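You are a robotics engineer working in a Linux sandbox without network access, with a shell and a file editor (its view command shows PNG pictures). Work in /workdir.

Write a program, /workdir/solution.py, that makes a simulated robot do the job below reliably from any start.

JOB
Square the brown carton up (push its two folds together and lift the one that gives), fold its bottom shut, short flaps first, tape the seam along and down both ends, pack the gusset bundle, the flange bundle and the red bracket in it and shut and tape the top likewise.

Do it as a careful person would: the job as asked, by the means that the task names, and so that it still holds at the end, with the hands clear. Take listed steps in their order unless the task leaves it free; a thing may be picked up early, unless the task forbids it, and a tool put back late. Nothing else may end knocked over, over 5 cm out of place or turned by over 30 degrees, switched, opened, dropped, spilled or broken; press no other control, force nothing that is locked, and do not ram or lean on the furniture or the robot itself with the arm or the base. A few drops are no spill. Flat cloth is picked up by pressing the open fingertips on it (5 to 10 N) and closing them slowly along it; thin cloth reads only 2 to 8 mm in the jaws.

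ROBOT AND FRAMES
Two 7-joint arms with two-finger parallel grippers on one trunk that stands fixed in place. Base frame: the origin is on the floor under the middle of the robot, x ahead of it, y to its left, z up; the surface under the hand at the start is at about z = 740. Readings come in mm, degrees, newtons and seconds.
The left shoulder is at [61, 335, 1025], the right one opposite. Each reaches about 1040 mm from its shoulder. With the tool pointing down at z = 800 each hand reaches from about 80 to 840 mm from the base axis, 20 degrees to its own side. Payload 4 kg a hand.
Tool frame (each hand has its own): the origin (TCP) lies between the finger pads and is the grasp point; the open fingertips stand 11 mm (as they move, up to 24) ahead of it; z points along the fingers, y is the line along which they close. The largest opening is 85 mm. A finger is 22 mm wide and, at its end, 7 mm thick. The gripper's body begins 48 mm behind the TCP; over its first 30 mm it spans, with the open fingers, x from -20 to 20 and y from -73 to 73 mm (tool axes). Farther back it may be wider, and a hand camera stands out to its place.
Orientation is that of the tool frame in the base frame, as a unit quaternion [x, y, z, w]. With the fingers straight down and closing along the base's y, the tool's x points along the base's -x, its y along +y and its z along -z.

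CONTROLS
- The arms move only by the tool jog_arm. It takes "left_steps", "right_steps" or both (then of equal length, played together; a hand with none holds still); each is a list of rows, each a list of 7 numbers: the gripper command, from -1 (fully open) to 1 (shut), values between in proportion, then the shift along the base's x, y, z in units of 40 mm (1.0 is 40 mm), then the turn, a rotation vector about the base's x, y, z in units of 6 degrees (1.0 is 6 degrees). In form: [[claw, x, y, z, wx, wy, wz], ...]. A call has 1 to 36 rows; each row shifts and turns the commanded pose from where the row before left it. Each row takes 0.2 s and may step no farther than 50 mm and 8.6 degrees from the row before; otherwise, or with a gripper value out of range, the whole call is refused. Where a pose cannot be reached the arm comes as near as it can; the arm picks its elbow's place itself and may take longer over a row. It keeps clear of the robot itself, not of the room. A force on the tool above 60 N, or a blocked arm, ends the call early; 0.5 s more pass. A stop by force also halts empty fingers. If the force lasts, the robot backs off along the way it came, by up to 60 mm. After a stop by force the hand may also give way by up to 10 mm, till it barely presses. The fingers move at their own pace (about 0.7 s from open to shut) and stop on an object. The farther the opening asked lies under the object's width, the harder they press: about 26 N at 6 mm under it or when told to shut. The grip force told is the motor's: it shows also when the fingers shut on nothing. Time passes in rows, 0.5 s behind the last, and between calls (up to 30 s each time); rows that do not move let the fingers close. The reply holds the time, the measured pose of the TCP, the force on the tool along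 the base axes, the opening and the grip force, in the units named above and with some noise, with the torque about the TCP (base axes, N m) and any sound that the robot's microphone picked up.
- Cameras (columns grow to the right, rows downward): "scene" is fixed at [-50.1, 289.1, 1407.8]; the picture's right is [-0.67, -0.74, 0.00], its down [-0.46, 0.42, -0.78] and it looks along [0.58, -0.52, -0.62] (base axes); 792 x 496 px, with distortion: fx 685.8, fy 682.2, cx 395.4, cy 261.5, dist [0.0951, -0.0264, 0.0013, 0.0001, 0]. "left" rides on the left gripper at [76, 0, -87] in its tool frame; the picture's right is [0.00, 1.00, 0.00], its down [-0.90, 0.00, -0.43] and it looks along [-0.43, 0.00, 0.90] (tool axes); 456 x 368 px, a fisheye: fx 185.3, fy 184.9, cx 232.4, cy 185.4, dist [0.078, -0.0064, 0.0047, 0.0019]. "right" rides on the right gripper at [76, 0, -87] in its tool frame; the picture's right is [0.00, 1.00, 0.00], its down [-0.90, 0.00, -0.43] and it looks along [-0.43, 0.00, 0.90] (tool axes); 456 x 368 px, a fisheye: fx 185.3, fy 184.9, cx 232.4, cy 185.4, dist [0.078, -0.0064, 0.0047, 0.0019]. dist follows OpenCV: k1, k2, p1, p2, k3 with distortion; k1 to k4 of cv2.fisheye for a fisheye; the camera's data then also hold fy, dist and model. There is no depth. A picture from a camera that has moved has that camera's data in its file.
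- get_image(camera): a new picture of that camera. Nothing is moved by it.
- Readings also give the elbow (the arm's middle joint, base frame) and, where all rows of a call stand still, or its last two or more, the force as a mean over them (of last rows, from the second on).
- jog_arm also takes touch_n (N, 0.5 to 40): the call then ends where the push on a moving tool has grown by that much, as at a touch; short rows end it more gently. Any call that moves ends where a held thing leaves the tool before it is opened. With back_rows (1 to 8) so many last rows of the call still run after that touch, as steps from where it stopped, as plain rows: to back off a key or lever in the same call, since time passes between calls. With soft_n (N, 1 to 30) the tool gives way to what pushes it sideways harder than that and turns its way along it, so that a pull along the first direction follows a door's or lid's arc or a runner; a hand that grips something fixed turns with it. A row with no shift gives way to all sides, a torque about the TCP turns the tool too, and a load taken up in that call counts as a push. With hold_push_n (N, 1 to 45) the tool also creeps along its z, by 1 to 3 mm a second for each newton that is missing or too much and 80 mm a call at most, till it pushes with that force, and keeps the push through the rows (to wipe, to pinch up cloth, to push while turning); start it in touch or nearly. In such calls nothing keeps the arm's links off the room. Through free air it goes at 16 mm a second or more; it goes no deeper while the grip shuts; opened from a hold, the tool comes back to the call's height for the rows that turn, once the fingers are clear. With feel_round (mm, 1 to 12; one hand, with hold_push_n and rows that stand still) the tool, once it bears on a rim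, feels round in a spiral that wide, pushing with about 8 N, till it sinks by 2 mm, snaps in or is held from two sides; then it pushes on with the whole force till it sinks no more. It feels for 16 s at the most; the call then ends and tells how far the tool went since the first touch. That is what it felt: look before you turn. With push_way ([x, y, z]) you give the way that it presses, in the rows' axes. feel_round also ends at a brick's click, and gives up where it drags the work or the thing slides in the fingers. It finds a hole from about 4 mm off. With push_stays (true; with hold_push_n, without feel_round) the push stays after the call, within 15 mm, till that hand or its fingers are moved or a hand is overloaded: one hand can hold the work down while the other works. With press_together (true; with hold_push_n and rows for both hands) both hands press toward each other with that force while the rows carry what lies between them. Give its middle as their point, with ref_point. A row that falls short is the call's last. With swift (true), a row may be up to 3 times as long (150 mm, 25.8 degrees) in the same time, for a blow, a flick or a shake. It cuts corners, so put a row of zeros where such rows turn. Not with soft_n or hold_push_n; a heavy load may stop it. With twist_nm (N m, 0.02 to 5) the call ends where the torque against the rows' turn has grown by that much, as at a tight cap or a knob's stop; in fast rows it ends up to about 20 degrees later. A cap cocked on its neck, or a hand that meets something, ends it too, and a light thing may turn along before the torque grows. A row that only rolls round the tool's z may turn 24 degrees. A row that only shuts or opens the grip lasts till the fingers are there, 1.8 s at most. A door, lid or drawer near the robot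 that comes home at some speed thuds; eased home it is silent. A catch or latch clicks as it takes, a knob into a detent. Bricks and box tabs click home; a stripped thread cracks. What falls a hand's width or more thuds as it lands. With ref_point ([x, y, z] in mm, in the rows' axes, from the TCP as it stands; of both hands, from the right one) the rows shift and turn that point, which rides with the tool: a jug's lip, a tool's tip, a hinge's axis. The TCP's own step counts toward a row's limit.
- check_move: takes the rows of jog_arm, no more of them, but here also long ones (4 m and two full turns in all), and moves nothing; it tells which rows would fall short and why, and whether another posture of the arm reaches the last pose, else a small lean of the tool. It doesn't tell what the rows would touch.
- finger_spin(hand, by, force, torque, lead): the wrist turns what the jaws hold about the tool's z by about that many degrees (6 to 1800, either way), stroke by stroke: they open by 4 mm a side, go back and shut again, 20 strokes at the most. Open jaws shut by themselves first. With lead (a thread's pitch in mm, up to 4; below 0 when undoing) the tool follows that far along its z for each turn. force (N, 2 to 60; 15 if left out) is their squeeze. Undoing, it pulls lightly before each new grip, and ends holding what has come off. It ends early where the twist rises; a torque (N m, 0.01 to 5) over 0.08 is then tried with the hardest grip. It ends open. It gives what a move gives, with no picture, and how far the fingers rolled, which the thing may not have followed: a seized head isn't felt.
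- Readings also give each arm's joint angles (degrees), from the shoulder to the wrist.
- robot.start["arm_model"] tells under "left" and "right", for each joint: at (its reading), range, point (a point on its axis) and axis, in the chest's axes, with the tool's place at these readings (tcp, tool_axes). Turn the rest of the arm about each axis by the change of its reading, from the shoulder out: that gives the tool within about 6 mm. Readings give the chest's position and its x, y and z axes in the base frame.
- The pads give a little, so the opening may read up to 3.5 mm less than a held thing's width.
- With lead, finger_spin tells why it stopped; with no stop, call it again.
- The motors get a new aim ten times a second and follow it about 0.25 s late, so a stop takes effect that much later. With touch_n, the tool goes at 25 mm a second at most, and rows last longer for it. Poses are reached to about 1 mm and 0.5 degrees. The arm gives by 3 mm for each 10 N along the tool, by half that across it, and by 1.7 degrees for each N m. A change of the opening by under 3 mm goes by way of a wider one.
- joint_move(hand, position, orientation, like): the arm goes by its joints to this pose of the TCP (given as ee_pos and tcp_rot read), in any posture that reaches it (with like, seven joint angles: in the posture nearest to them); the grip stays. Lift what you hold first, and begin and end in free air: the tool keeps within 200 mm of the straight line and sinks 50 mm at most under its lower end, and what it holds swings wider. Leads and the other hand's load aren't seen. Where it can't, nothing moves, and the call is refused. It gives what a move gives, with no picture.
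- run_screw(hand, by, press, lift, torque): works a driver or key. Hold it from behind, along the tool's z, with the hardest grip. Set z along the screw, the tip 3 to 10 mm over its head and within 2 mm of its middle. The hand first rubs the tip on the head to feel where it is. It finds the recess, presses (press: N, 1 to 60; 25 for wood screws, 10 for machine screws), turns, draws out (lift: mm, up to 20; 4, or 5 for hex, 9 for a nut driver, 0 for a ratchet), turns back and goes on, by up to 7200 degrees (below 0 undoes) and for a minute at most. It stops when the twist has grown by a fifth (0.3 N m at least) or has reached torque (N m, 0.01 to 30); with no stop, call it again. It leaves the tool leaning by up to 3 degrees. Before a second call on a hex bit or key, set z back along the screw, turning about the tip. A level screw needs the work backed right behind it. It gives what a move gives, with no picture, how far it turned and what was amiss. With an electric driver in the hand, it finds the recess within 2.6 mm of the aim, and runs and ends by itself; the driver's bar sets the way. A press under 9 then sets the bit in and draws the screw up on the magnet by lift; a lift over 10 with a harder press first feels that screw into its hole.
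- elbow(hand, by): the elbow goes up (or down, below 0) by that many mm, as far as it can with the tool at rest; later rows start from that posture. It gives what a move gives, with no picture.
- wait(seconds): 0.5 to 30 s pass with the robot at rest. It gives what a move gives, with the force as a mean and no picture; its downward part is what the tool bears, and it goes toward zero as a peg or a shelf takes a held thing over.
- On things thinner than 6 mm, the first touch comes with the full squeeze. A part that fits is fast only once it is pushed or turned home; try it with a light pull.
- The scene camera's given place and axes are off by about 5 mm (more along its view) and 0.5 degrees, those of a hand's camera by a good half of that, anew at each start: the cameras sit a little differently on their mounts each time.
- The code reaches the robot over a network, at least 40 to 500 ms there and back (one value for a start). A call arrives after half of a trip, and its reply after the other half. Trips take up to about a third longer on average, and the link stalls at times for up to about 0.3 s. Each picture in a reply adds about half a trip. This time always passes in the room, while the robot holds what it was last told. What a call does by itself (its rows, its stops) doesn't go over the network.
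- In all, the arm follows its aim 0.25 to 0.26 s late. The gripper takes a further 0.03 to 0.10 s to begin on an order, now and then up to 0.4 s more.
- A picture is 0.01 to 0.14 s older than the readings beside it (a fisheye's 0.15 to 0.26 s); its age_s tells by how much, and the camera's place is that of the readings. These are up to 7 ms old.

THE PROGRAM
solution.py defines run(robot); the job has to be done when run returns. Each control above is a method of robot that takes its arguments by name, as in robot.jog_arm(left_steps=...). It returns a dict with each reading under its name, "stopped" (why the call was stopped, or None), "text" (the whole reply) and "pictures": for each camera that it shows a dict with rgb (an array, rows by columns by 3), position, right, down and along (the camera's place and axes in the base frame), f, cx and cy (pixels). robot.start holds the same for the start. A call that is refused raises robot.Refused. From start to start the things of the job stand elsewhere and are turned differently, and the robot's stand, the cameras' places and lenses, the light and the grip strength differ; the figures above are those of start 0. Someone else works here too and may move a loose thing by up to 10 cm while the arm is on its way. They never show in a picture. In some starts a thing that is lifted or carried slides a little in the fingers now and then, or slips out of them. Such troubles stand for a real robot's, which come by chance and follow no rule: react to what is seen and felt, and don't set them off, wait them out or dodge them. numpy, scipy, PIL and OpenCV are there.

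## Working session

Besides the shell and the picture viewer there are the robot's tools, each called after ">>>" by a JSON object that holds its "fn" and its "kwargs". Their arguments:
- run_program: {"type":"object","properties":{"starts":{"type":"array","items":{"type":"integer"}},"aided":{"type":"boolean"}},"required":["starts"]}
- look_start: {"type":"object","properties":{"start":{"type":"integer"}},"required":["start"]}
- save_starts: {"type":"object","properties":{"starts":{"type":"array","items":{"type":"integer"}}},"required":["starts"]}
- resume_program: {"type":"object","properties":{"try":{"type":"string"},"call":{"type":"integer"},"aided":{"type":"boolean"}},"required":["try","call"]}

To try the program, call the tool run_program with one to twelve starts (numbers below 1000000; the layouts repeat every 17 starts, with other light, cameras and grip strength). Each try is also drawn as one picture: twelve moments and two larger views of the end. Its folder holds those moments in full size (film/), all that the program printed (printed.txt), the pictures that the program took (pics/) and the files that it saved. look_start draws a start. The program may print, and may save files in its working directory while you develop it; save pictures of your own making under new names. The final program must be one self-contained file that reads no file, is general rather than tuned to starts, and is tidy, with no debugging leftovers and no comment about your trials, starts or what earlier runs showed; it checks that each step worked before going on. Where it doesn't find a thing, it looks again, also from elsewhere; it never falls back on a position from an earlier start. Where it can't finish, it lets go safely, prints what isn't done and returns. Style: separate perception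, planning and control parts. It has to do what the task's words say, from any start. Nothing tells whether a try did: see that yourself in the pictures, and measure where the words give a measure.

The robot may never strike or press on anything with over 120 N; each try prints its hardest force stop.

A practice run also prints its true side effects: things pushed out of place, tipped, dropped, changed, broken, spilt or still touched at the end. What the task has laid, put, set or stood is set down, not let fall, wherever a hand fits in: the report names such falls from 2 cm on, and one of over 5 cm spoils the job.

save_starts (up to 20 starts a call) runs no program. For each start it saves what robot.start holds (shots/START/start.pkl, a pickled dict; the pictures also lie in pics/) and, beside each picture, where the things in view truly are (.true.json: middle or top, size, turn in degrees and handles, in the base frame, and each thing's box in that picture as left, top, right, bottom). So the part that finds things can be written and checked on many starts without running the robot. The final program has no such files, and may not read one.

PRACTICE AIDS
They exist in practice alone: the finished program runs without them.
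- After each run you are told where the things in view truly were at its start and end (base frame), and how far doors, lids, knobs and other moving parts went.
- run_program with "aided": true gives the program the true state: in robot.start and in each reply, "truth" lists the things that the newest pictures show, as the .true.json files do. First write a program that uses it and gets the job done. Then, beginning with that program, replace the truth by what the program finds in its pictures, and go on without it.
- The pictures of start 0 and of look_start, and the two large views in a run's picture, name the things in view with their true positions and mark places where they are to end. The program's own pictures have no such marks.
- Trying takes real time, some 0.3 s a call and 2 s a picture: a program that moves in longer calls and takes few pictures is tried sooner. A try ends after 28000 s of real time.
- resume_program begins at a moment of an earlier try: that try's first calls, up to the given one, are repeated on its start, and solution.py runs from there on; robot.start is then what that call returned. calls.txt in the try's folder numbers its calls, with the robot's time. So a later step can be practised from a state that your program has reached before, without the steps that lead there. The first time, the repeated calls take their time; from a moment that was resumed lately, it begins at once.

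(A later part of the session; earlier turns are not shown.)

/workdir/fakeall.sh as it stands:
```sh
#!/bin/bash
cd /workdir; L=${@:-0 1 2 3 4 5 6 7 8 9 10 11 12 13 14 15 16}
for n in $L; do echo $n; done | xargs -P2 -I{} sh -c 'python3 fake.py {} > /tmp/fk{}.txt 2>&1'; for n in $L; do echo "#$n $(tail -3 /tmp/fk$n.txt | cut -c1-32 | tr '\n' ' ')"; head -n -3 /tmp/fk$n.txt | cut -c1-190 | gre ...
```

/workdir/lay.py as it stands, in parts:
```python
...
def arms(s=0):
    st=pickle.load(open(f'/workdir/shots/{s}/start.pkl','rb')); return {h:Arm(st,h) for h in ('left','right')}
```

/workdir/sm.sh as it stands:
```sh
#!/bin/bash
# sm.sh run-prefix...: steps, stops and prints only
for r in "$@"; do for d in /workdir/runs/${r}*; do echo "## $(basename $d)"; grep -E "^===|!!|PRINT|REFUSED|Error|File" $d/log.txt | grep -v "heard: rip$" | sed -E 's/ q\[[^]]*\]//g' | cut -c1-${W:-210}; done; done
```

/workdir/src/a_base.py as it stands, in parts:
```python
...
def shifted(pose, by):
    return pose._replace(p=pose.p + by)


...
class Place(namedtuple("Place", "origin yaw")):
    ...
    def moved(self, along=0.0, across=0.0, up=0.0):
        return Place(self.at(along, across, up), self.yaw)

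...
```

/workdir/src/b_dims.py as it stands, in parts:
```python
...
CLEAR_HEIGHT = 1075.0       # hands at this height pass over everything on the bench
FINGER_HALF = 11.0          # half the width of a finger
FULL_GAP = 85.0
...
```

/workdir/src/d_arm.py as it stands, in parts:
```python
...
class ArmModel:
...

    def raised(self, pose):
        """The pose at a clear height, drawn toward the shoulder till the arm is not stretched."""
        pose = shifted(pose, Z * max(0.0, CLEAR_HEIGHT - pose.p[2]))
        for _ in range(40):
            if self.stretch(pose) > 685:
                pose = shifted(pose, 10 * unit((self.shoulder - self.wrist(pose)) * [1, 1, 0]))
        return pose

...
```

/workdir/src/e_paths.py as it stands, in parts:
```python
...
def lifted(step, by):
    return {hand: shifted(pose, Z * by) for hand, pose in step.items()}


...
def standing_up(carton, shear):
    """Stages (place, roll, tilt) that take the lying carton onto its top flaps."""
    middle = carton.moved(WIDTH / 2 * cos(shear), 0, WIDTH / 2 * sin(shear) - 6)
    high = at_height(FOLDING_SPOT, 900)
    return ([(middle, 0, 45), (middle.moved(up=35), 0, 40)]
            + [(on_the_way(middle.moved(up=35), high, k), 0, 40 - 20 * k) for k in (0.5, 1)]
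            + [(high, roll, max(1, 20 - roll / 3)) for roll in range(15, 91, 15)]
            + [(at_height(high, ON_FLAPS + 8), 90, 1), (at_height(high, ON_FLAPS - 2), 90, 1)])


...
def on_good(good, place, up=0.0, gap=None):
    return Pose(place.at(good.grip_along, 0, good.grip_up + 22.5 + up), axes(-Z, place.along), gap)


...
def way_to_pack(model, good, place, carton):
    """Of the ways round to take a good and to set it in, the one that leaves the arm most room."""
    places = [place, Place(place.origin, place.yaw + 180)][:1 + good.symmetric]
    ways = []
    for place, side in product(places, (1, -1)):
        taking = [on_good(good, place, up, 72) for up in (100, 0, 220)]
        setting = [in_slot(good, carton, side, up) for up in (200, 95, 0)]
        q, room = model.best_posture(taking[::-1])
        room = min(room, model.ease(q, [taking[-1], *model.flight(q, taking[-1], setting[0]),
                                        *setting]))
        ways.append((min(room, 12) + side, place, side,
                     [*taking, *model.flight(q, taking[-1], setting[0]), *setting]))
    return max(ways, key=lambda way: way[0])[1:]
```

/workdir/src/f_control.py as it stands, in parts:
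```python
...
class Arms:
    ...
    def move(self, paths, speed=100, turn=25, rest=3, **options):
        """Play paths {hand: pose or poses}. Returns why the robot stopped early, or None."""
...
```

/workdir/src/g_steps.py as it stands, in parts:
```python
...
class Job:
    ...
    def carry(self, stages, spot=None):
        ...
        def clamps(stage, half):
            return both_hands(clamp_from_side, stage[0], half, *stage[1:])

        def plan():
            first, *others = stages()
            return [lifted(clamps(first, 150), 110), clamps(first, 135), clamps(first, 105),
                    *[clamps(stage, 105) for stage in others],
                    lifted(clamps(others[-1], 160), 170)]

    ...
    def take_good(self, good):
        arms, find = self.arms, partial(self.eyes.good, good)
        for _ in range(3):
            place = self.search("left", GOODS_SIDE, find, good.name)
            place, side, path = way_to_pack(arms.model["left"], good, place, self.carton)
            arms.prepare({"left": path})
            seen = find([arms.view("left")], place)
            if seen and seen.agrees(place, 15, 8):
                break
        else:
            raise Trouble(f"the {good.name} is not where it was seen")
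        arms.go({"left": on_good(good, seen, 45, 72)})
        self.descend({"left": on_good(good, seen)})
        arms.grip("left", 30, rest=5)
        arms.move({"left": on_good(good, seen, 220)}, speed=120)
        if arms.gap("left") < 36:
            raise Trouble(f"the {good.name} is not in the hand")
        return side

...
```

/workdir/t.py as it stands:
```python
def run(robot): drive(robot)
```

```bash
cd /workdir; python3 - <<'EOF'
def sub(path, old, new, n=1):
    s=open(path).read(); assert s.count(old)>=1, (path, old); open(path,'w').write(s.replace(old,new) if n==0 else s.replace(old,new,n))
sub('src/d_arm.py','''    def raised(self, pose):
        """The pose at a clear height, drawn toward the shoulder till the arm is not stretched."""
        pose = shifted(pose, Z * max(0.0, CLEAR_HEIGHT - pose.p[2]))
''','''    def raised(self, pose, height=CLEAR_HEIGHT):
        """The pose at a clear height, drawn toward the shoulder till the arm is not stretched."""
        pose = shifted(pose, Z * max(0.0, height - pose.p[2]))
''')
sub('src/e_paths.py','''        taking = [on_good(good, place, up, 72) for up in (100, 0, 220)]
''','''        taking = [on_good(good, place, 100, 72), on_good(good, place), on_good(good, place, 50),
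                  model.raised(on_good(good, place), CARRY_HEIGHT)]
''')
sub('src/b_dims.py','FINGER_HALF =','CARRY_HEIGHT = 990.0        # a good held at this height passes over the upright carton\nFINGER_HALF =')
sub('src/g_steps.py','''        arms.move({"left": on_good(good, seen, 220)}, speed=120)
''','''        arms.move({"left": [on_good(good, seen, 50),
                            arms.model["left"].raised(on_good(good, seen), CARRY_HEIGHT)]})
''')
sub('src/g_steps.py','''            return [lifted(clamps(first, 150), 110), clamps(first, 135), clamps(first, 105),
''','''            return [lifted(clamps((*first[:2], first[2] + 15), 145), 110),
                    clamps(first, 135), clamps(first, 105),
''')
sub('src/e_paths.py','return ([(middle, 0, 45), (middle.moved(up=35), 0, 40)]','return ([(middle, 0, 48), (middle.moved(up=35), 0, 48)]')
sub('src/e_paths.py','0, 40 - 20 * k) for k in (0.5, 1)]','0, 48 - 28 * k ** 2) for k in (0.5, 1)]')
EOF
./build.sh t.py; ./fakeall.sh 0 4 7 8 11 16
```

```text
#0 12 The carton is packed, shut and t cpu 11 
[308] search<find_carton 793s | l [400 145 1075] F[0. 0. 20.
#4 14 The carton is packed, shut and t cpu 12 
[310] search<find_carton 817s | l [400 145 1075] F[0. 0. 20.
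#7 12 The carton is packed, shut and t cpu 13 
[308] search<find_carton 797s | l [400 145 1075] F[0. 0. 20.
#8 12 The carton is packed, shut and t cpu 13 
[309] search<find_carton 806s | l [400 145 1075] F[0. 0. 20.
#11 11 The carton is packed, shut and t cpu 12 
[307] search<find_carton 782s | l [400 145 1075] F[0. 0. 20.
#16 13 The carton is packed, shut and t cpu 11 
[309] search<find_carton 812s | l [400 145 1075] F[0. 0. 20.
```

>>> {"fn": "run_program", "kwargs": {"starts": [0,1,7,8,9,14], "aided": true}}

```text
start 0: the program ran to its end; ended at 1075 s after 407 calls; force stops 0; side effects: none; picture: runs/055_start0/film.png
truly, at the start (base frame, mm): brown carton middle [462.0, -197.0, 742.0], turned -69.0 degrees; gusset bundle middle [494.0, 88.0, 754.0], turned -97.0 degrees; brown carton inside top [423.0, -212.0, 818.0], turned -69.0 degrees; flange bundle middle [588.0, 76.0, 757.0], turned -97.0 degrees; red bracket middle [682.0, 63.0, 763.0], turned -97.0 degrees; brown carton back wall middle [516.0, -337.0, 751.0], turned to 178.0 degrees (shut 90.0, open 0.0); green goods tray middle [588.0, 76.0, 745.0], turned -97.0 degrees; brown carton back bottom flap middle [436.0, -368.0, 751.0], turned to 0.0 degrees (shut 90.0, open 0.0); brown carton left wall middle [449.0, -164.0, 748.0], turned to 2.0 degrees (shut 90.0, open 0.0); brown carton front bottom flap middle [382.0, -228.0, 742.0], turned to 0.0 degrees (shut 90.0, open 0.0); brown carton back top flap middle [597.0, -306.0, 751.0], turned to 0.0 degrees (shut 90.0, open 0.0); brown carton left bottom flap middle [372.0, -194.0, 748.0], turned to 0.0 degrees (shut 90.0, open 0.0); brown carton front top flap middle [542.0, -166.0, 742.0], turned to 0.0 degrees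 (shut 90.0, open 0.0); brown carton left top flap middle [526.0, -135.0, 748.0], turned to 0.0 degrees (shut 90.0, open 0.0); carton leaflet middle [795.0, -274.0, 873.0], turned -86.0 degrees
truly, at the end (base frame, mm): brown carton middle [454.0, -280.0, 790.0], turned -148.0 degrees; gusset bundle middle [363.0, -250.0, 756.0], turned -57.0 degrees; brown carton inside top [414.0, -215.0, 748.0], turned -148.0 degrees; flange bundle middle [452.0, -166.0, 759.0], turned -58.0 degrees; red bracket middle [399.0, -199.0, 761.0], turned -58.0 degrees; brown carton back top flap middle [390.0, -184.0, 838.0], turned to 90.3 degrees (shut 90.0, open 0.0); brown carton right top flap middle [349.0, -254.0, 834.0], turned to 90.0 degrees (shut 90.0, open 0.0); brown carton front top flap middle [434.0, -248.0, 838.0], turned to 90.3 degrees (shut 90.0, open 0.0); brown carton left top flap middle [475.0, -178.0, 834.0], turned to 90.0 degrees (shut 90.0, open 0.0); brown carton right wall middle [317.0, -274.0, 790.0], turned to 88.5 degrees (shut 90.0, open 0.0); brown carton back wall middle [370.0, -151.0, 790.0], turned to 91.5 degrees (shut 90.0, open 0.0); brown carton left wall middle [507.0, -157.0, 790.0], turned to 88.5 degrees (shut 90.0, open 0.0); brown carton right bottom flap middle [349.0, -254.0, 745.0], turned to 89.7 degrees (shut 90.0, open 0.0); brown carton back bottom flap middle [390.0, -184.0, 742.0], turned to 90.0 degrees (shut 90.0, open 0.0); brown carton front bottom flap middle [434.0, -248.0, 742.0], turned to 90.0 degrees (shut 90.0, open 0.0); brown carton left bottom flap middle [475.0, -178.0, 745.0], turned to 89.7 degrees (shut 90.0, open 0.0)
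truly, parts that move: brown carton back wall turns from 90 (shut) to 0 (open) degrees: 178 at the start, 45 to 178 on the way, 91.5 at the end; brown carton back bottom flap turns from 90 (shut) to 0 (open) degrees: 0 at the start, 0 to 90.6 on the way, 90 at the end; brown carton left wall turns from 90 (shut) to 0 (open) degrees: 2 at the start, 2 to 135 on the way, 88.5 at the end; brown carton front bottom flap turns from 90 (shut) to 0 (open) degrees: 0 at the start, 0 to 90.6 on the way, 90 at the end; brown carton back top flap turns from 90 (shut) to 0 (open) degrees: 0 at the start, -0.6 to 90.3 on the way, 90.3 at the end; brown carton left bottom flap turns from 90 (shut) to 0 (open) degrees: 0 at the start, 0 to 159.7 on the way, 89.7 at the end; brown carton front top flap turns from 90 (shut) to 0 (open) degrees: 0 at the start, -1.9 to 90.3 on the way, 90.3 at the end; brown carton left top flap turns from 90 (shut) to 0 (open) degrees: 0 at the start, 0 to 144.3 on the way, 90 at the end
Trying to tape the bottom: a hand was stopped (stopped in row 9 (right hand): the held thing left the tool; the commanded pose is now the measured one).
Trying to turn it over: a hand was stopped (stopped in row 3 (left hand): the held thing left the tool; the commanded pose is now the measured one).
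Trying to turn it over: a hand was stopped (stopped in row 23 (left hand): the held thing left the tool; the commanded pose is now the measured one).
The carton is packed, shut and taped.

start 1: the program ran to its end; ended at 1094 s after 418 calls; force stops 0; side effects: none; picture: runs/055_start1/film.png
truly, at the start (base frame, mm): brown carton middle [365.0, -205.0, 742.0], turned -97.0 degrees; gusset bundle middle [311.0, 7.0, 754.0], turned -89.0 degrees; brown carton inside top [324.0, -200.0, 818.0], turned -97.0 degrees; flange bundle middle [406.0, 8.0, 757.0], turned -89.0 degrees; red bracket middle [501.0, 9.0, 763.0], turned -89.0 degrees; green goods tray middle [406.0, 8.0, 745.0], turned -89.0 degrees; red tape gun middle [452.0, -542.0, 769.0], turned -12.0 degrees; brown carton left wall middle [369.0, -170.0, 748.0], turned to 2.0 degrees (shut 90.0, open 0.0); brown carton back top flap middle [434.0, -363.0, 751.0], turned to 0.0 degrees (shut 90.0, open 0.0); brown carton left bottom flap middle [288.0, -160.0, 748.0], turned to 0.0 degrees (shut 90.0, open 0.0); brown carton left top flap middle [451.0, -179.0, 748.0], turned to 0.0 degrees (shut 90.0, open 0.0); brown carton back wall middle [348.0, -354.0, 751.0], turned to 178.0 degrees (shut 90.0, open 0.0); brown carton front bottom flap middle [280.0, -195.0, 742.0], turned to 0.0 degrees (shut 90.0, open 0.0); brown carton front top flap middle [451.0, -214.0, 742.0], turned to 0.0 degrees (shut 90.0, open 0.0); brown carton right bottom flap middle [262.0, -379.0, 744.0], turned to -0.0 degrees (shut 90.0, open 0.0); brown carton back bottom flap middle [263.0, -344.0, 751.0], turned to 0.0 degrees (shut 90.0, open 0.0)
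truly, at the end (base frame, mm): brown carton middle [451.0, -275.0, 790.0], turned -150.0 degrees; brown carton right top flap middle [349.0, -245.0, 834.0], turned to 90.0 degrees (shut 90.0, open 0.0); brown carton back top flap middle [394.0, -174.0, 838.0], turned to 90.3 degrees (shut 90.0, open 0.0); brown carton front top flap middle [432.0, -241.0, 838.0], turned to 90.3 degrees (shut 90.0, open 0.0); brown carton left top flap middle [477.0, -171.0, 834.0], turned to 90.0 degrees (shut 90.0, open 0.0); brown carton right wall middle [316.0, -264.0, 790.0], turned to 89.9 degrees (shut 90.0, open 0.0); brown carton back wall middle [375.0, -141.0, 790.0], turned to 90.1 degrees (shut 90.0, open 0.0); brown carton left wall middle [510.0, -152.0, 790.0], turned to 89.9 degrees (shut 90.0, open 0.0); brown carton back bottom flap middle [394.0, -174.0, 742.0], turned to 90.0 degrees (shut 90.0, open 0.0); green goods tray middle [406.0, 8.0, 745.0], turned -89.0 degrees; red tape gun middle [276.0, -435.0, 769.0], turned -113.0 degrees; carton leaflet middle [718.0, -213.0, 873.0], turned -89.0 degrees
truly, parts that move: brown carton left wall turns from 90 (shut) to 0 (open) degrees: 2 at the start, 2 to 135 on the way, 89.9 at the end; brown carton back top flap turns from 90 (shut) to 0 (open) degrees: 0 at the start, -0.1 to 90.4 on the way, 90.3 at the end; brown carton left bottom flap turns from 90 (shut) to 0 (open) degrees: 0 at the start, 0 to 158 on the way, 89.7 at the end; brown carton left top flap turns from 90 (shut) to 0 (open) degrees: 0 at the start, 0 to 143.3 on the way, 90 at the end; brown carton back wall turns from 90 (shut) to 0 (open) degrees: 178 at the start, 45 to 178 on the way, 90.1 at the end; brown carton front bottom flap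 turns from 90 (shut) to 0 (open) degrees: 0 at the start, 0 to 90.8 on the way, 90 at the end; brown carton front top flap turns from 90 (shut) to 0 (open) degrees: 0 at the start, -2.2 to 90.4 on the way, 90.3 at the end; brown carton right bottom flap turns from 90 (shut) to 0 (open) degrees: -0 at the start, -0 to 162.5 on the way, 89.7 at the end
Trying to tape the top: a hand was stopped (stopped in row 9 (right hand): the held thing left the tool; the commanded pose is now the measured one).
Trying to tape the top: a hand was stopped (stopped in row 16 (right hand): the held thing left the tool; the commanded pose is now the measured one).
The carton is packed, shut and taped.

start 7: the program ran to its end; ended at 381 s after 142 calls; force stops 0; side effects: pc gun on the floor; picture: runs/055_start7/film.png
truly, at the start (base frame, mm): brown carton middle [493.0, -79.0, 742.0], turned -66.0 degrees; gusset bundle middle [508.0, 214.0, 754.0], turned -106.0 degrees; brown carton inside top [455.0, -97.0, 818.0], turned -66.0 degrees; flange bundle middle [599.0, 189.0, 757.0], turned -106.0 degrees; red bracket middle [691.0, 163.0, 763.0], turned -106.0 degrees; brown carton front bottom flap middle [415.0, -115.0, 742.0], turned to 0.0 degrees (shut 90.0, open 0.0); brown carton left bottom flap middle [404.0, -81.0, 748.0], turned to 0.0 degrees (shut 90.0, open 0.0); brown carton back bottom flap middle [477.0, -251.0, 751.0], turned to 0.0 degrees (shut 90.0, open 0.0); brown carton left wall middle [479.0, -47.0, 748.0], turned to 2.0 degrees (shut 90.0, open 0.0); brown carton back wall middle [555.0, -216.0, 751.0], turned to 178.0 degrees (shut 90.0, open 0.0); brown carton left top flap middle [554.0, -13.0, 748.0], turned to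 0.0 degrees (shut 90.0, open 0.0); brown carton front top flap middle [572.0, -44.0, 742.0], turned to 0.0 degrees (shut 90.0, open 0.0); brown carton back top flap middle [634.0, -180.0, 751.0], turned to 0.0 degrees (shut 90.0, open 0.0); green goods tray middle [599.0, 189.0, 745.0], turned -106.0 degrees
truly, at the end (base frame, mm): brown carton middle [370.0, -148.0, 864.0], turned -147.0 degrees; gusset bundle middle [508.0, 214.0, 754.0], turned -106.0 degrees; brown carton inside top [412.0, -212.0, 906.0], turned -147.0 degrees; flange bundle middle [599.0, 189.0, 757.0], turned -106.0 degrees; red bracket middle [691.0, 163.0, 763.0], turned -106.0 degrees; brown carton back bottom flap middle [430.0, -246.0, 912.0], turned to 90.7 degrees (shut 90.0, open 0.0); brown carton right bottom flap middle [349.0, -254.0, 903.0], turned to 97.8 degrees (shut 90.0, open 0.0); brown carton back wall middle [451.0, -278.0, 864.0], turned to 91.3 degrees (shut 90.0, open 0.0); brown carton right wall middle [317.0, -274.0, 864.0], turned to 88.7 degrees (shut 90.0, open 0.0); brown carton front bottom flap middle [391.0, -180.0, 912.0], turned to 90.6 degrees (shut 90.0, open 0.0); brown carton left bottom flap middle [472.0, -172.0, 903.0], turned to 97.2 degrees (shut 90.0, open 0.0); brown carton back top flap middle [451.0, -278.0, 778.0], turned to -0.2 degrees (shut 90.0, open 0.0); brown carton right top flap middle [317.0, -274.0, 782.0], turned to -0.0 degrees (shut 90.0, open 0.0); brown carton left wall middle [504.0, -152.0, 864.0], turned to 88.7 degrees (shut 90.0, open 0.0); green goods tray middle [599.0, 189.0, 745.0], turned -106.0 degrees; brown carton front top flap middle [371.0, -149.0, 778.0], turned to 1.8 degrees (shut 90.0, open 0.0)
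truly, parts that move: brown carton front bottom flap turns from 90 (shut) to 0 (open) degrees: 0 at the start, 0 to 90.7 on the way, 90.6 at the end; brown carton left bottom flap turns from 90 (shut) to 0 (open) degrees: 0 at the start, 0 to 159.7 on the way, 97.2 at the end; brown carton back bottom flap turns from 90 (shut) to 0 (open) degrees: 0 at the start, 0 to 90.7 on the way, 90.7 at the end; brown carton left wall turns from 90 (shut) to 0 (open) degrees: 2 at the start, 2 to 135 on the way, 88.7 at the end; brown carton back wall turns from 90 (shut) to 0 (open) degrees: 178 at the start, 45 to 178 on the way, 91.3 at the end; brown carton left top flap turns from 90 (shut) to 0 (open) degrees: 0 at the start, 0 to 0 on the way, -0 at the end; brown carton front top flap turns from 90 (shut) to 0 (open) degrees: 0 at the start, 0 to 2.1 on the way, 1.8 at the end; brown carton back top flap turns from 90 (shut) to 0 (open) degrees: 0 at the start, -0.2 to 1.6 on the way, -0.2 at the end
Trying to tape the bottom: a hand was stopped (stopped in row 10 (right hand): the held thing left the tool; the commanded pose is now the measured one).
Trying to tape the bottom: the tape gun is not to be seen.
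Trying to tape the bottom: the tape gun is not to be seen.
Not done: tape the bottom, turn it over, pack the gusset bundle, pack the flange bundle, pack the red bracket, fold the short top flaps, fold the long top flaps, tape the top.

start 8: the program ran to its end; ended at 970 s after 377 calls; force stops 0; side effects: none; picture: runs/055_start8/film.png
truly, at the start (base frame, mm): gusset bundle middle [507.0, 219.0, 754.0], turned -172.0 degrees; brown carton inside top [459.0, -226.0, 818.0], turned -95.0 degrees; flange bundle middle [521.0, 125.0, 757.0], turned -172.0 degrees; red bracket middle [534.0, 31.0, 763.0], turned -172.0 degrees; brown carton back wall middle [487.0, -379.0, 751.0], turned to 178.0 degrees (shut 90.0, open 0.0); brown carton right wall middle [484.0, -414.0, 744.0], turned to 2.0 degrees (shut 90.0, open 0.0); brown carton back top flap middle [573.0, -387.0, 751.0], turned to 0.0 degrees (shut 90.0, open 0.0); brown carton back bottom flap middle [401.0, -372.0, 751.0], turned to 0.0 degrees (shut 90.0, open 0.0); brown carton right top flap middle [566.0, -421.0, 744.0], turned to -0.0 degrees (shut 90.0, open 0.0); brown carton right bottom flap middle [402.0, -407.0, 744.0], turned to -0.0 degrees (shut 90.0, open 0.0); red tape gun middle [498.0, -612.0, 769.0], turned 10.0 degrees; brown carton front top flap middle [587.0, -237.0, 742.0], turned to 0.0 degrees (shut 90.0, open 0.0); brown carton front bottom flap middle [415.0, -222.0, 742.0], turned to 0.0 degrees (shut 90.0, open 0.0); brown carton left wall middle [504.0, -195.0, 748.0], turned to 2.0 degrees (shut 90.0, open 0.0); green goods tray middle [521.0, 125.0, 745.0], turned -172.0 degrees; brown carton left top flap middle [586.0, -202.0, 748.0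], turned to 0.0 degrees (shut 90.0, open 0.0)
truly, at the end (base frame, mm): brown carton middle [454.0, -279.0, 790.0], turned -148.0 degrees; gusset bundle middle [363.0, -250.0, 756.0], turned -58.0 degrees; brown carton inside top [413.0, -214.0, 748.0], turned -148.0 degrees; flange bundle middle [453.0, -166.0, 759.0], turned -56.0 degrees; red bracket middle [400.0, -198.0, 761.0], turned -58.0 degrees; red tape gun middle [283.0, -541.0, 778.0], turned -41.0 degrees; green goods tray middle [521.0, 125.0, 745.0], turned -172.0 degrees; brown carton right top flap middle [350.0, -253.0, 834.0], turned to 90.0 degrees (shut 90.0, open 0.0); brown carton right wall middle [318.0, -273.0, 790.0], turned to 89.5 degrees (shut 90.0, open 0.0); brown carton back top flap middle [392.0, -181.0, 838.0], turned to 90.3 degrees (shut 90.0, open 0.0); brown carton left top flap middle [475.0, -175.0, 834.0], turned to 90.0 degrees (shut 90.0, open 0.0); brown carton front top flap middle [434.0, -246.0, 838.0], turned to 90.3 degrees (shut 90.0, open 0.0); brown carton back wall middle [371.0, -149.0, 790.0], turned to 90.5 degrees (shut 90.0, open 0.0); brown carton right bottom flap middle [350.0, -253.0, 745.0], turned to 89.7 degrees (shut 90.0, open 0.0)
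truly, parts that move: brown carton back wall turns from 90 (shut) to 0 (open) degrees: 178 at the start, 45 to 178 on the way, 90.5 at the end; brown carton right wall turns from 90 (shut) to 0 (open) degrees: 2 at the start, 2 to 135 on the way, 89.5 at the end; brown carton back top flap turns from 90 (shut) to 0 (open) degrees: 0 at the start, -0.3 to 90.3 on the way, 90.3 at the end; brown carton back bottom flap turns from 90 (shut) to 0 (open) degrees: 0 at the start, 0 to 90.8 on the way, 90 at the end; brown carton right top flap turns from 90 (shut) to 0 (open) degrees: -0 at the start, -0 to 142.8 on the way, 90 at the end; brown carton right bottom flap turns from 90 (shut) to 0 (open) degrees: -0 at the start, -0 to 160.9 on the way, 89.7 at the end; brown carton front top flap turns from 90 (shut) to 0 (open) degrees: 0 at the start, -2.4 to 90.3 on the way, 90.3 at the end; brown carton front bottom flap turns from 90 (shut) to 0 (open) degrees: 0 at the start, 0 to 90.8 on the way, 90 at the end
Trying to square the carton up: the carton is not to be seen.
Trying to tape the top: a hand was stopped (stopped in row 11 (right hand): the arm was blocked; the commanded pose is now the measured one).
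Trying to tape the top: the right hand cannot get to where it is needed.
Trying to tape the top: the right hand cannot get to where it is needed.
Not done: tape the top.

start 9: the program ran to its end; ended at 48 s after 47 calls; force stops 0; side effects: none; picture: runs/055_start9/film.png
truly, at the start (base frame, mm): gusset bundle middle [365.0, 288.0, 754.0], turned -141.0 degrees; brown carton inside top [395.0, -109.0, 818.0], turned -110.0 degrees; flange bundle middle [424.0, 215.0, 757.0], turned -141.0 degrees; red bracket middle [484.0, 141.0, 763.0], turned -141.0 degrees; green goods tray middle [424.0, 215.0, 745.0], turned -141.0 degrees; brown carton left wall middle [446.0, -90.0, 748.0], turned to 2.0 degrees (shut 90.0, open 0.0); brown carton left top flap middle [524.0, -118.0, 748.0], turned to 0.0 degrees (shut 90.0, open 0.0); brown carton left bottom flap middle [369.0, -62.0, 748.0], turned to 0.0 degrees (shut 90.0, open 0.0); brown carton front top flap middle [516.0, -152.0, 742.0], turned to 0.0 degrees (shut 90.0, open 0.0); brown carton front bottom flap middle [353.0, -94.0, 742.0], turned to 0.0 degrees (shut 90.0, open 0.0); brown carton back wall middle [384.0, -264.0, 751.0], turned to 178.0 degrees (shut 90.0, open 0.0); brown carton back top flap middle [466.0, -293.0, 751.0], turned to 0.0 degrees (shut 90.0, open 0.0); brown carton back bottom flap middle [303.0, -235.0, 751.0], turned to 0.0 degrees (shut 90.0, open 0.0); brown carton right wall middle [372.0, -297.0, 744.0], turned to 2.0 degrees (shut 90.0, open 0.0); brown carton right top flap middle [450.0, -325.0, 744.0], turned to -0.0 degrees (shut 90.0, open 0.0); brown carton right bottom flap middle [295.0, -270.0, 744.0], turned to -0.0 degrees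 (shut 90.0, open 0.0)
truly, at the end (base frame, mm): gusset bundle middle [365.0, 288.0, 754.0], turned -141.0 degrees; brown carton inside top [395.0, -109.0, 818.0], turned -110.0 degrees; flange bundle middle [424.0, 215.0, 757.0], turned -141.0 degrees; red bracket middle [484.0, 141.0, 763.0], turned -141.0 degrees; brown carton back bottom flap middle [303.0, -235.0, 751.0], turned to 0.0 degrees (shut 90.0, open 0.0); green goods tray middle [424.0, 215.0, 745.0], turned -141.0 degrees; brown carton front bottom flap middle [353.0, -94.0, 742.0], turned to 0.0 degrees (shut 90.0, open 0.0); brown carton left bottom flap middle [369.0, -62.0, 748.0], turned to 0.0 degrees (shut 90.0, open 0.0); brown carton back wall middle [384.0, -264.0, 751.0], turned to 178.0 degrees (shut 90.0, open 0.0); brown carton right bottom flap middle [295.0, -270.0, 744.0], turned to -0.0 degrees (shut 90.0, open 0.0); brown carton left wall middle [446.0, -90.0, 748.0], turned to 2.0 degrees (shut 90.0, open 0.0); brown carton right wall middle [372.0, -297.0, 744.0], turned to 2.0 degrees (shut 90.0, open 0.0); brown carton back top flap middle [466.0, -293.0, 751.0], turned to 0.0 degrees (shut 90.0, open 0.0); brown carton front top flap middle [516.0, -152.0, 742.0], turned to 0.0 degrees (shut 90.0, open 0.0); brown carton left top flap middle [524.0, -118.0, 748.0], turned to 0.0 degrees (shut 90.0, open 0.0); brown carton right top flap middle [450.0, -325.0, 744.0], turned to -0.0 degrees (shut 90.0, open 0.0)
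truly, parts that move: brown carton left wall turns from 90 (shut) to 0 (open) degrees: 2 at the start, 2 to 2 on the way, 2 at the end; brown carton left top flap turns from 90 (shut) to 0 (open) degrees: 0 at the start, 0 to 0 on the way, 0 at the end; brown carton left bottom flap turns from 90 (shut) to 0 (open) degrees: 0 at the start, 0 to 0 on the way, 0 at the end; brown carton front top flap turns from 90 (shut) to 0 (open) degrees: 0 at the start, 0 to 0 on the way, 0 at the end; brown carton front bottom flap turns from 90 (shut) to 0 (open) degrees: 0 at the start, 0 to 0 on the way, 0 at the end; brown carton back wall turns from 90 (shut) to 0 (open) degrees: 178 at the start, 178 to 178 on the way, 178 at the end; brown carton back top flap turns from 90 (shut) to 0 (open) degrees: 0 at the start, 0 to 0 on the way, 0 at the end; brown carton back bottom flap turns from 90 (shut) to 0 (open) degrees: 0 at the start, 0 to 0 on the way, 0 at the end
Trying to square the carton up: the carton is not to be seen.
Trying to square the carton up: the carton is not to be seen.
Trying to square the carton up: the carton is not to be seen.
Not done: square the carton up, stand it bottom up, fold the short bottom flaps, fold the long bottom flaps, tape the bottom, turn it over, pack the gusset bundle, pack the flange bundle, pack the red bracket, fold the short top flaps, fold the long top flaps, tape the top.

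start 14: the program ran to its end; ended at 908 s after 354 calls; force stops 0; side effects: none; picture: runs/055_start14/film.png
truly, at the start (base frame, mm): brown carton middle [488.0, -124.0, 742.0], turned -75.0 degrees; gusset bundle middle [370.0, 203.0, 754.0], turned -87.0 degrees; brown carton inside top [448.0, -134.0, 818.0], turned -75.0 degrees; flange bundle middle [465.0, 207.0, 757.0], turned -87.0 degrees; red bracket middle [560.0, 212.0, 763.0], turned -87.0 degrees; green goods tray middle [465.0, 207.0, 745.0], turned -87.0 degrees; brown carton left wall middle [479.0, -90.0, 748.0], turned to 2.0 degrees (shut 90.0, open 0.0); brown carton back wall middle [527.0, -268.0, 751.0], turned to 178.0 degrees (shut 90.0, open 0.0); brown carton front top flap middle [572.0, -101.0, 742.0], turned to 0.0 degrees (shut 90.0, open 0.0); brown carton left top flap middle [559.0, -68.0, 748.0], turned to 0.0 degrees (shut 90.0, open 0.0); brown carton back top flap middle [611.0, -246.0, 751.0], turned to 0.0 degrees (shut 90.0, open 0.0); brown carton front bottom flap middle [405.0, -146.0, 742.0], turned to 0.0 degrees (shut 90.0, open 0.0); brown carton left bottom flap middle [400.0, -111.0, 748.0], turned to 0.0 degrees (shut 90.0, open 0.0); brown carton back bottom flap middle [444.0, -291.0, 751.0], turned to 0.0 degrees (shut 90.0, open 0.0); carton leaflet middle [836.0, -70.0, 873.0], turned -83.0 degrees; red tape gun middle [482.0, -471.0, 769.0], turned -6.0 degrees
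truly, at the end (base frame, mm): brown carton middle [457.0, -275.0, 790.0], turned -147.0 degrees; gusset bundle middle [365.0, -247.0, 756.0], turned -56.0 degrees; brown carton inside top [415.0, -211.0, 748.0], turned -147.0 degrees; flange bundle middle [453.0, -162.0, 759.0], turned -57.0 degrees; red bracket middle [402.0, -197.0, 761.0], turned -57.0 degrees; brown carton back top flap middle [392.0, -180.0, 838.0], turned to 90.3 degrees (shut 90.0, open 0.0); brown carton right top flap middle [352.0, -251.0, 834.0], turned to 90.0 degrees (shut 90.0, open 0.0); brown carton front top flap middle [436.0, -243.0, 838.0], turned to 90.3 degrees (shut 90.0, open 0.0); brown carton left top flap middle [476.0, -172.0, 834.0], turned to 90.0 degrees (shut 90.0, open 0.0); brown carton back wall middle [371.0, -148.0, 790.0], turned to 91.2 degrees (shut 90.0, open 0.0); brown carton left wall middle [508.0, -151.0, 790.0], turned to 88.8 degrees (shut 90.0, open 0.0); brown carton right bottom flap middle [352.0, -251.0, 745.0], turned to 89.7 degrees (shut 90.0, open 0.0); brown carton back bottom flap middle [392.0, -180.0, 742.0], turned to 90.0 degrees (shut 90.0, open 0.0); brown carton front bottom flap middle [436.0, -243.0, 742.0], turned to 90.0 degrees (shut 90.0, open 0.0); green goods tray middle [465.0, 207.0, 745.0], turned -87.0 degrees; brown carton left bottom flap middle [476.0, -172.0, 745.0], turned to 89.7 degrees (shut 90.0, open 0.0)
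truly, parts that move: brown carton left wall turns from 90 (shut) to 0 (open) degrees: 2 at the start, 2 to 135 on the way, 88.8 at the end; brown carton back wall turns from 90 (shut) to 0 (open) degrees: 178 at the start, 45 to 178 on the way, 91.2 at the end; brown carton front top flap turns from 90 (shut) to 0 (open) degrees: 0 at the start, -2 to 90.3 on the way, 90.3 at the end; brown carton left top flap turns from 90 (shut) to 0 (open) degrees: 0 at the start, 0 to 144.8 on the way, 90 at the end; brown carton back top flap turns from 90 (shut) to 0 (open) degrees: 0 at the start, -1.2 to 90.3 on the way, 90.3 at the end; brown carton front bottom flap turns from 90 (shut) to 0 (open) degrees: 0 at the start, 0 to 90.7 on the way, 90 at the end; brown carton left bottom flap turns from 90 (shut) to 0 (open) degrees: 0 at the start, 0 to 161.6 on the way, 89.7 at the end; brown carton back bottom flap turns from 90 (shut) to 0 (open) degrees: 0 at the start, 0 to 90.7 on the way, 90 at the end
The carton is packed, shut and taped.
```

```bash
cd /workdir; W=200 ./sm.sh 055_start0 055_start1 055_start7 055_start8 055_start14 | grep -v "^=== " | cut -c1-230 | head -90
```

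```text
## 055_start0
[30] carry<stand_up 88s | l [440 -56 862] F[-0.8 0. 0.5] g55/0 | r [443 -333 863] F[-0.5 -0.8 0.7] g55/0 !! stopped in row 3 (left hand): the held thing left the tool; the commanded pose is now the me
[87] take_gun<tape 272s | r [534 -694 985] F[0.1 0. 0.9] g0/19 !! stopped in row 9 (right hand): the held thing left the tool; the commanded pose is now the measured one
PRINT Trying to tape the bottom: a hand was stopped (stopped in row 9 (right hand): the held thing left the tool; the commanded pose is now the measured one).
[122] press<lay_tape 347s | r [532 -141 1105] F[4.8 2.1 -4.4] g22/26 !! heard: rip, rip
[133] press<lay_tape 374s | r [394 -228 1122] F[-0.6 0. 1.6] g22/25 !! heard: rip, rip, rip
[136] press<lay_tape 385s | r [285 -298 1115] F[-0.6 0.5 -0.4] g22/25 !! heard: rip, rip
[151] press<lay_tape 426s | r [224 -337 1031] F[-3. -1.2 -4.2] g22/26 !! heard: snap
[192] carry<turn_over 530s | l [440 -60 899] F[-0.5 2.5 1.4] g55/0 | r [451 -332 902] F[-0.4 -2.5 1.1] g55/0 !! stopped in row 3 (left hand): the held thing left the tool; the commanded pose is now th
PRINT Trying to turn it over: a hand was stopped (stopped in row 3 (left hand): the held thing left the tool; the commanded pose is now the measured one).
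[202] carry<turn_over 553s | l [439 -62 927] F[0.3 2.2 -1.4] g55/0 | r [443 -329 928] F[0.8 -1. -0.6] g54/1 !! stopped in row 23 (left hand): the held thing left the tool; the commanded pose is now th
PRINT Trying to turn it over: a hand was stopped (stopped in row 23 (left hand): the held thing left the tool; the commanded pose is now the measured one).
[235] carry<turn_over 632s | l [443 -58 802] F[0. 0. 0.7] g55/0 | r [445 -333 803] F[-0.4 0.4 0.2] g55/0 !! stopped in row 3 (left hand): the held thing left the tool; the commanded pose is now the me
[256] pack 680s | l [421 -249 782] F[-0.1 -0.3 -2.4] g50/26 !! stopped in row 7 (left hand): the force on the tool changed by as much as was asked; the commanded pose now lies on the row's line
[275] pack 720s | l [425 -145 782] F[-1.5 0.9 -2.1] g48/26 !! stopped in row 7 (left hand): the force on the tool changed by as much as was asked; the commanded pose now lies on the row's line
[294] pack 759s | l [423 -196 787] F[0.6 0.9 -2.2] g48/26 !! stopped in row 8 (left hand): the force on the tool changed by as much as was asked; the commanded pose now lies on the row's line
[367] press<lay_tape 965s | r [531 -142 1033] F[5.5 2.6 -2.8] g22/26 !! heard: rip, snap, rip, rip
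[373] press<lay_tape 978s | r [481 -171 1048] F[0. -0.2 0.8] g22/25 !! heard: rip, rip
[376] press<lay_tape 988s | r [393 -226 1049] F[0.9 0.2 0.5] g22/25 !! heard: rip, rip, rip
[380] press<lay_tape 1001s | r [282 -294 1042] F[0. -1. -0.4] g22/25 !! heard: snap, rip
[390] press<lay_tape 1028s | r [158 -370 885] F[-3.9 -3.4 -2.7] g22/25 !! heard: snap, rip
[395] lay_tape<tape 1047s | r [316 -472 1076] F[-0.3 -0.7 -3.9] g22/26 !! heard: snap
PRINT The carton is packed, shut and taped.
## 055_start1
[31] carry<stand_up 93s | l [441 -55 861] F[1. 1.7 -0.9] g55/0 | r [439 -333 862] F[-0.4 -0.5 0.6] g55/0 !! stopped in row 4 (left hand): the held thing left the tool; the commanded pose is now the me
[102] press<lay_tape 301s | r [534 -143 1110] F[4.3 2. -4.5] g22/41 !! heard: rip, rip
[113] leave_top<lay_tape 322s | l [352 -245 947] F[0.5 -1. 2.1] g85/0 !! heard: rip / stopped in row 4 (left hand): the held thing left the tool; the commanded pose is now the measured one
[120] press<lay_tape 347s | r [208 -343 1078] F[-0.8 -0.2 -1.2] g22/42 !! heard: snap
[128] lay_tape<tape 364s | r [158 -374 1022] F[10.5 5.4 22.1] g35/42 !! the right upper arm leant on something, up to 26 N
[129] press<lay_tape 366s | r [177 -364 1019] F[3.6 -2.6 2. ] g34/42 !! the right upper arm leant on something, up to 26 N
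[130] press<lay_tape 368s | r [186 -358 1018] F[1.7 -1.4 0.7] g31/42 !! the right upper arm leant on something, up to 9 N
[131] press<lay_tape 370s | r [187 -357 1018] F[-2.7 -2.8 -0.4] g31/42 !! the right upper arm leant on something, up to 5 N
[132] press<lay_tape 374s | r [190 -355 970] F[-4.9 -3. -1.3] g30/42 !! the right upper arm leant on something, up to 9 N
[174] carry<turn_over 490s | l [446 -54 802] F[0. 0.1 -0.6] g55/0 | r [444 -335 803] F[0.1 -0.1 -0.1] g55/0 !! stopped in row 4 (left hand): the held thing left the tool; the commanded pose is now the
[195] pack 536s | l [421 -249 782] F[-0.1 1.3 -2.1] g50/42 !! stopped in row 7 (left hand): the force on the tool changed by as much as was asked; the commanded pose now lies on the row's line
[214] pack 574s | l [422 -146 782] F[-0.1 0.1 -1.7] g48/42 !! stopped in row 7 (left hand): the force on the tool changed by as much as was asked; the commanded pose now lies on the row's line
[233] pack 613s | l [422 -199 787] F[0.2 0.5 -1.3] g48/42 !! stopped in row 7 (left hand): the force on the tool changed by as much as was asked; the commanded pose now lies on the row's line
[288] take_gun<tape 776s | r [441 -557 985] F[0.1 -0.1 0. ] g0/33 !! stopped in row 9 (right hand): the held thing left the tool; the commanded pose is now the measured one
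PRINT Trying to tape the top: a hand was stopped (stopped in row 9 (right hand): the held thing left the tool; the commanded pose is now the measured one).
[323] press<lay_tape 850s | r [535 -137 1032] F[5.4 2.4 -4.1] g22/41 !! heard: rip, snap, rip, rip
[333] leave_top<lay_tape 869s | l [353 -246 868] F[0.3 -0.4 2.3] g85/0 !! stopped in row 3 (left hand): the held thing left the tool; the commanded pose is now the measured one
[334] press<lay_tape 874s | r [411 -216 1051] F[19.6 12. 2.3] g22/41 !! heard: rip, rip
[338] press<lay_tape 888s | r [231 -329 1037] F[-0.6 -0.5 -0.3] g0/34 !! heard: snap, thud / stopped in row 16 (right hand): the held thing left the tool; the commanded pose is now the measured one
PRINT Trying to tape the top: a hand was stopped (stopped in row 16 (right hand): the held thing left the tool; the commanded pose is now the measured one).
[375] press<lay_tape 977s | r [536 -138 1036] F[5.1 3.1 -1.4] g22/41 !! heard: snap, rip, rip
[388] press<lay_tape 1008s | r [393 -218 1051] F[0.4 0.3 4.5] g22/40 !! heard: rip, rip, rip
[389] press<lay_tape 1015s | r [279 -284 1043] F[1. -1.3 2.9] g22/41 !! heard: rip, rip, rip, rip
[390] press<lay_tape 1020s | r [199 -332 994] F[8.5 0.4 3.7] g22/41 !! the right upper arm leant on something, up to 9 N
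[391] lay_tape<tape 1022s | l [417 -200 892] F[-0.2 0. 0. ] g85/0 !! the right upper arm leant on something, up to 8 N
[392] hold_shut<lay_tape 1025s | l [417 -200 855] F[-0.2 0.5 1.5] g85/0 !! the right upper arm leant on something, up to 8 N
[393] hold_shut<lay_tape 1026s | l [417 -200 854] F[0.5 2.2 11.3] g85/0 !! the right upper arm leant on something, up to 8 N
[394] hold_shut<lay_tape 1028s | l [417 -200 854] F[-1.8 5.4 20.1] g85/2 !! the right upper arm leant on something, up to 8 N
[395] lay_tape<tape 1033s | r [142 -364 931] F[2.1 -5.5 -1.1] g22/41 !! the right upper arm leant on something, up to 19 N
[396] press<lay_tape 1035s | r [146 -362 932] F[0.5 -6.8 -6.4] g22/41 !! the right upper arm leant on something, up to 8 N
[397] press<lay_tape 1037s | r [148 -361 932] F[0.2 -7.8 -5.2] g22/41 !! the right upper arm leant on something, up to 8 N
[398] press<lay_tape 1040s | r [156 -357 886] F[-0.9 -7.8 -2.9] g22/41 !! the right upper arm leant on something, up to 8 N
[399] press<lay_tape 1045s | r [195 -331 945] F[0.4 0.3 -4. ] g22/41 !! the right upper arm leant on something, up to 11 N / heard: snap, rip
[402] lay_tape<tape 1051s | r [184 -341 950] F[9.8 -1.9 -9.9] g22/41 !! the right upper arm leant on something, up to 11 N
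[403] leave_top<lay_tape 1054s | l [352 -88 922] F[-0.2 -0.1 0. ] g85/0 !! the right upper arm leant on something, up to 10 N
[404] lay_tape<tape 1060s | l [404 144 1076] F[0.4 -0.1 0. ] g85/0 !! the right upper arm leant on something, up to 10 N
[405] lay_tape<tape 1063s | r [305 -463 1079] F[-0.7 0.1 -4.6] g22/41 !! the right upper arm leant on something, up to 24 N / heard: snap
PRINT The carton is packed, shut and taped.
## 055_start14
[32] carry<stand_up 95s | l [441 -56 864] F[0.5 0.4 0.6] g55/0 | r [440 -334 862] F[0.2 -1. 0.2] g53/0 !! stopped in row 4 (left hand): the held thing left the tool; the commanded pose is now the meas
[107] press<lay_tape 302s | r [532 -141 1110] F[4.4 2.4 -4.9] g22/21 !! heard: rip, rip
[119] press<lay_tape 330s | r [395 -228 1126] F[0.5 0.1 1.2] g22/20 !! heard: rip, rip, rip
[122] press<lay_tape 340s | r [284 -300 1119] F[-0.2 -0.1 -0.9] g22/20 !! heard: rip, rip
[139] press<lay_tape 383s | r [222 -340 1035] F[-3. -2.9 -2.1] g22/21 !! heard: snap
[181] carry<turn_over 491s | l [444 -56 803] F[0.2 0.6 0.3] g55/0 | r [444 -333 801] F[-0.5 0.4 -0.2] g55/0 !! stopped in row 3 (right hand): the held thing left the tool; the commanded pose is now th
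[202] pack 535s | l [421 -248 783] F[1.5 0.5 -2.4] g50/21 !! stopped in row 7 (left hand): the force on the tool changed by as much as was asked; the commanded pose now lies on the row's line
[221] pack 572s | l [424 -143 783] F[-0.4 0.4 -1.7] g48/21 !! stopped in row 7 (left hand): the force on the tool changed by as much as was asked; the commanded pose now lies on the row's line
[242] pack 611s | l [424 -196 787] F[-0.8 -0.1 -2.3] g48/21 !! stopped in row 7 (left hand): the force on the tool changed by as much as was asked; the commanded pose now lies on the row's line
[318] press<lay_tape 812s | r [534 -135 1030] F[4.8 2.2 -4.6] g22/21 !! heard: rip, snap, rip, rip
[327] press<lay_tape 835s | r [400 -221 1050] F[0.8 1. 5.2] g22/20 !! heard: rip, rip, rip
[328] press<lay_tape 842s | r [290 -293 1043] F[1.6 -0.1 3.2] g22/20 !! heard: rip, rip, rip, rip
[337] press<lay_tape 865s | r [166 -376 885] F[-4.3 -3.4 -3.1] g22/20 !! heard: rip, snap, rip
[342] lay_tape<tape 884s | r [329 -472 1077] F[0.2 0.1 -4.2] g22/20 !! heard: snap
PRINT The carton is packed, shut and taped.
## 055_start7
[30] carry<stand_up 85s | l [439 -57 862] F[0.1 -0.4 0.1] g55/0 | r [440 -333 862] F[1. -0.6 -0.8] g54/0 !! stopped in row 3 (left hand): the held thing left the tool; the commanded pose is now the me
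[100] press<lay_tape 297s | r [532 -142 1109] F[3.9 3.5 -5.8] g22/32 !! heard: rip, rip
[111] leave_top<lay_tape 319s | l [352 -245 942] F[-0.8 -0.1 1.2] g85/0 !! stopped in row 3 (left hand): the held thing left the tool; the commanded pose is now the measured one
[114] press<lay_tape 334s | r [258 -318 1119] F[0. -0.4 0.4] g0/25 !! heard: snap, thud / stopped in row 10 (right hand): the held thing left the tool; the commanded pose is now the measured one
[115] put_gun_back<tape 338s | r [566 -526 1015] F[-0.2 0.3 0.7] g0/24 !! heard: thud, thud
PRINT Trying to tape the bottom: a hand was stopped (stopped in row 10 (right hand): the held thing left the tool; the commanded pose is now the measured one).
PRINT Trying to tape the bottom: the tape gun is not to be seen.
PRINT Trying to tape the bottom: the tape gun is not to be seen.
PRINT Not done: tape the bottom, turn it over, pack the gusset bundle, pack the flange bundle, pack the red bracket, fold the short top flaps, fold the long top flaps, tape the top.
## 055_start8
PRINT Trying to square the carton up: the carton is not to be seen.
```

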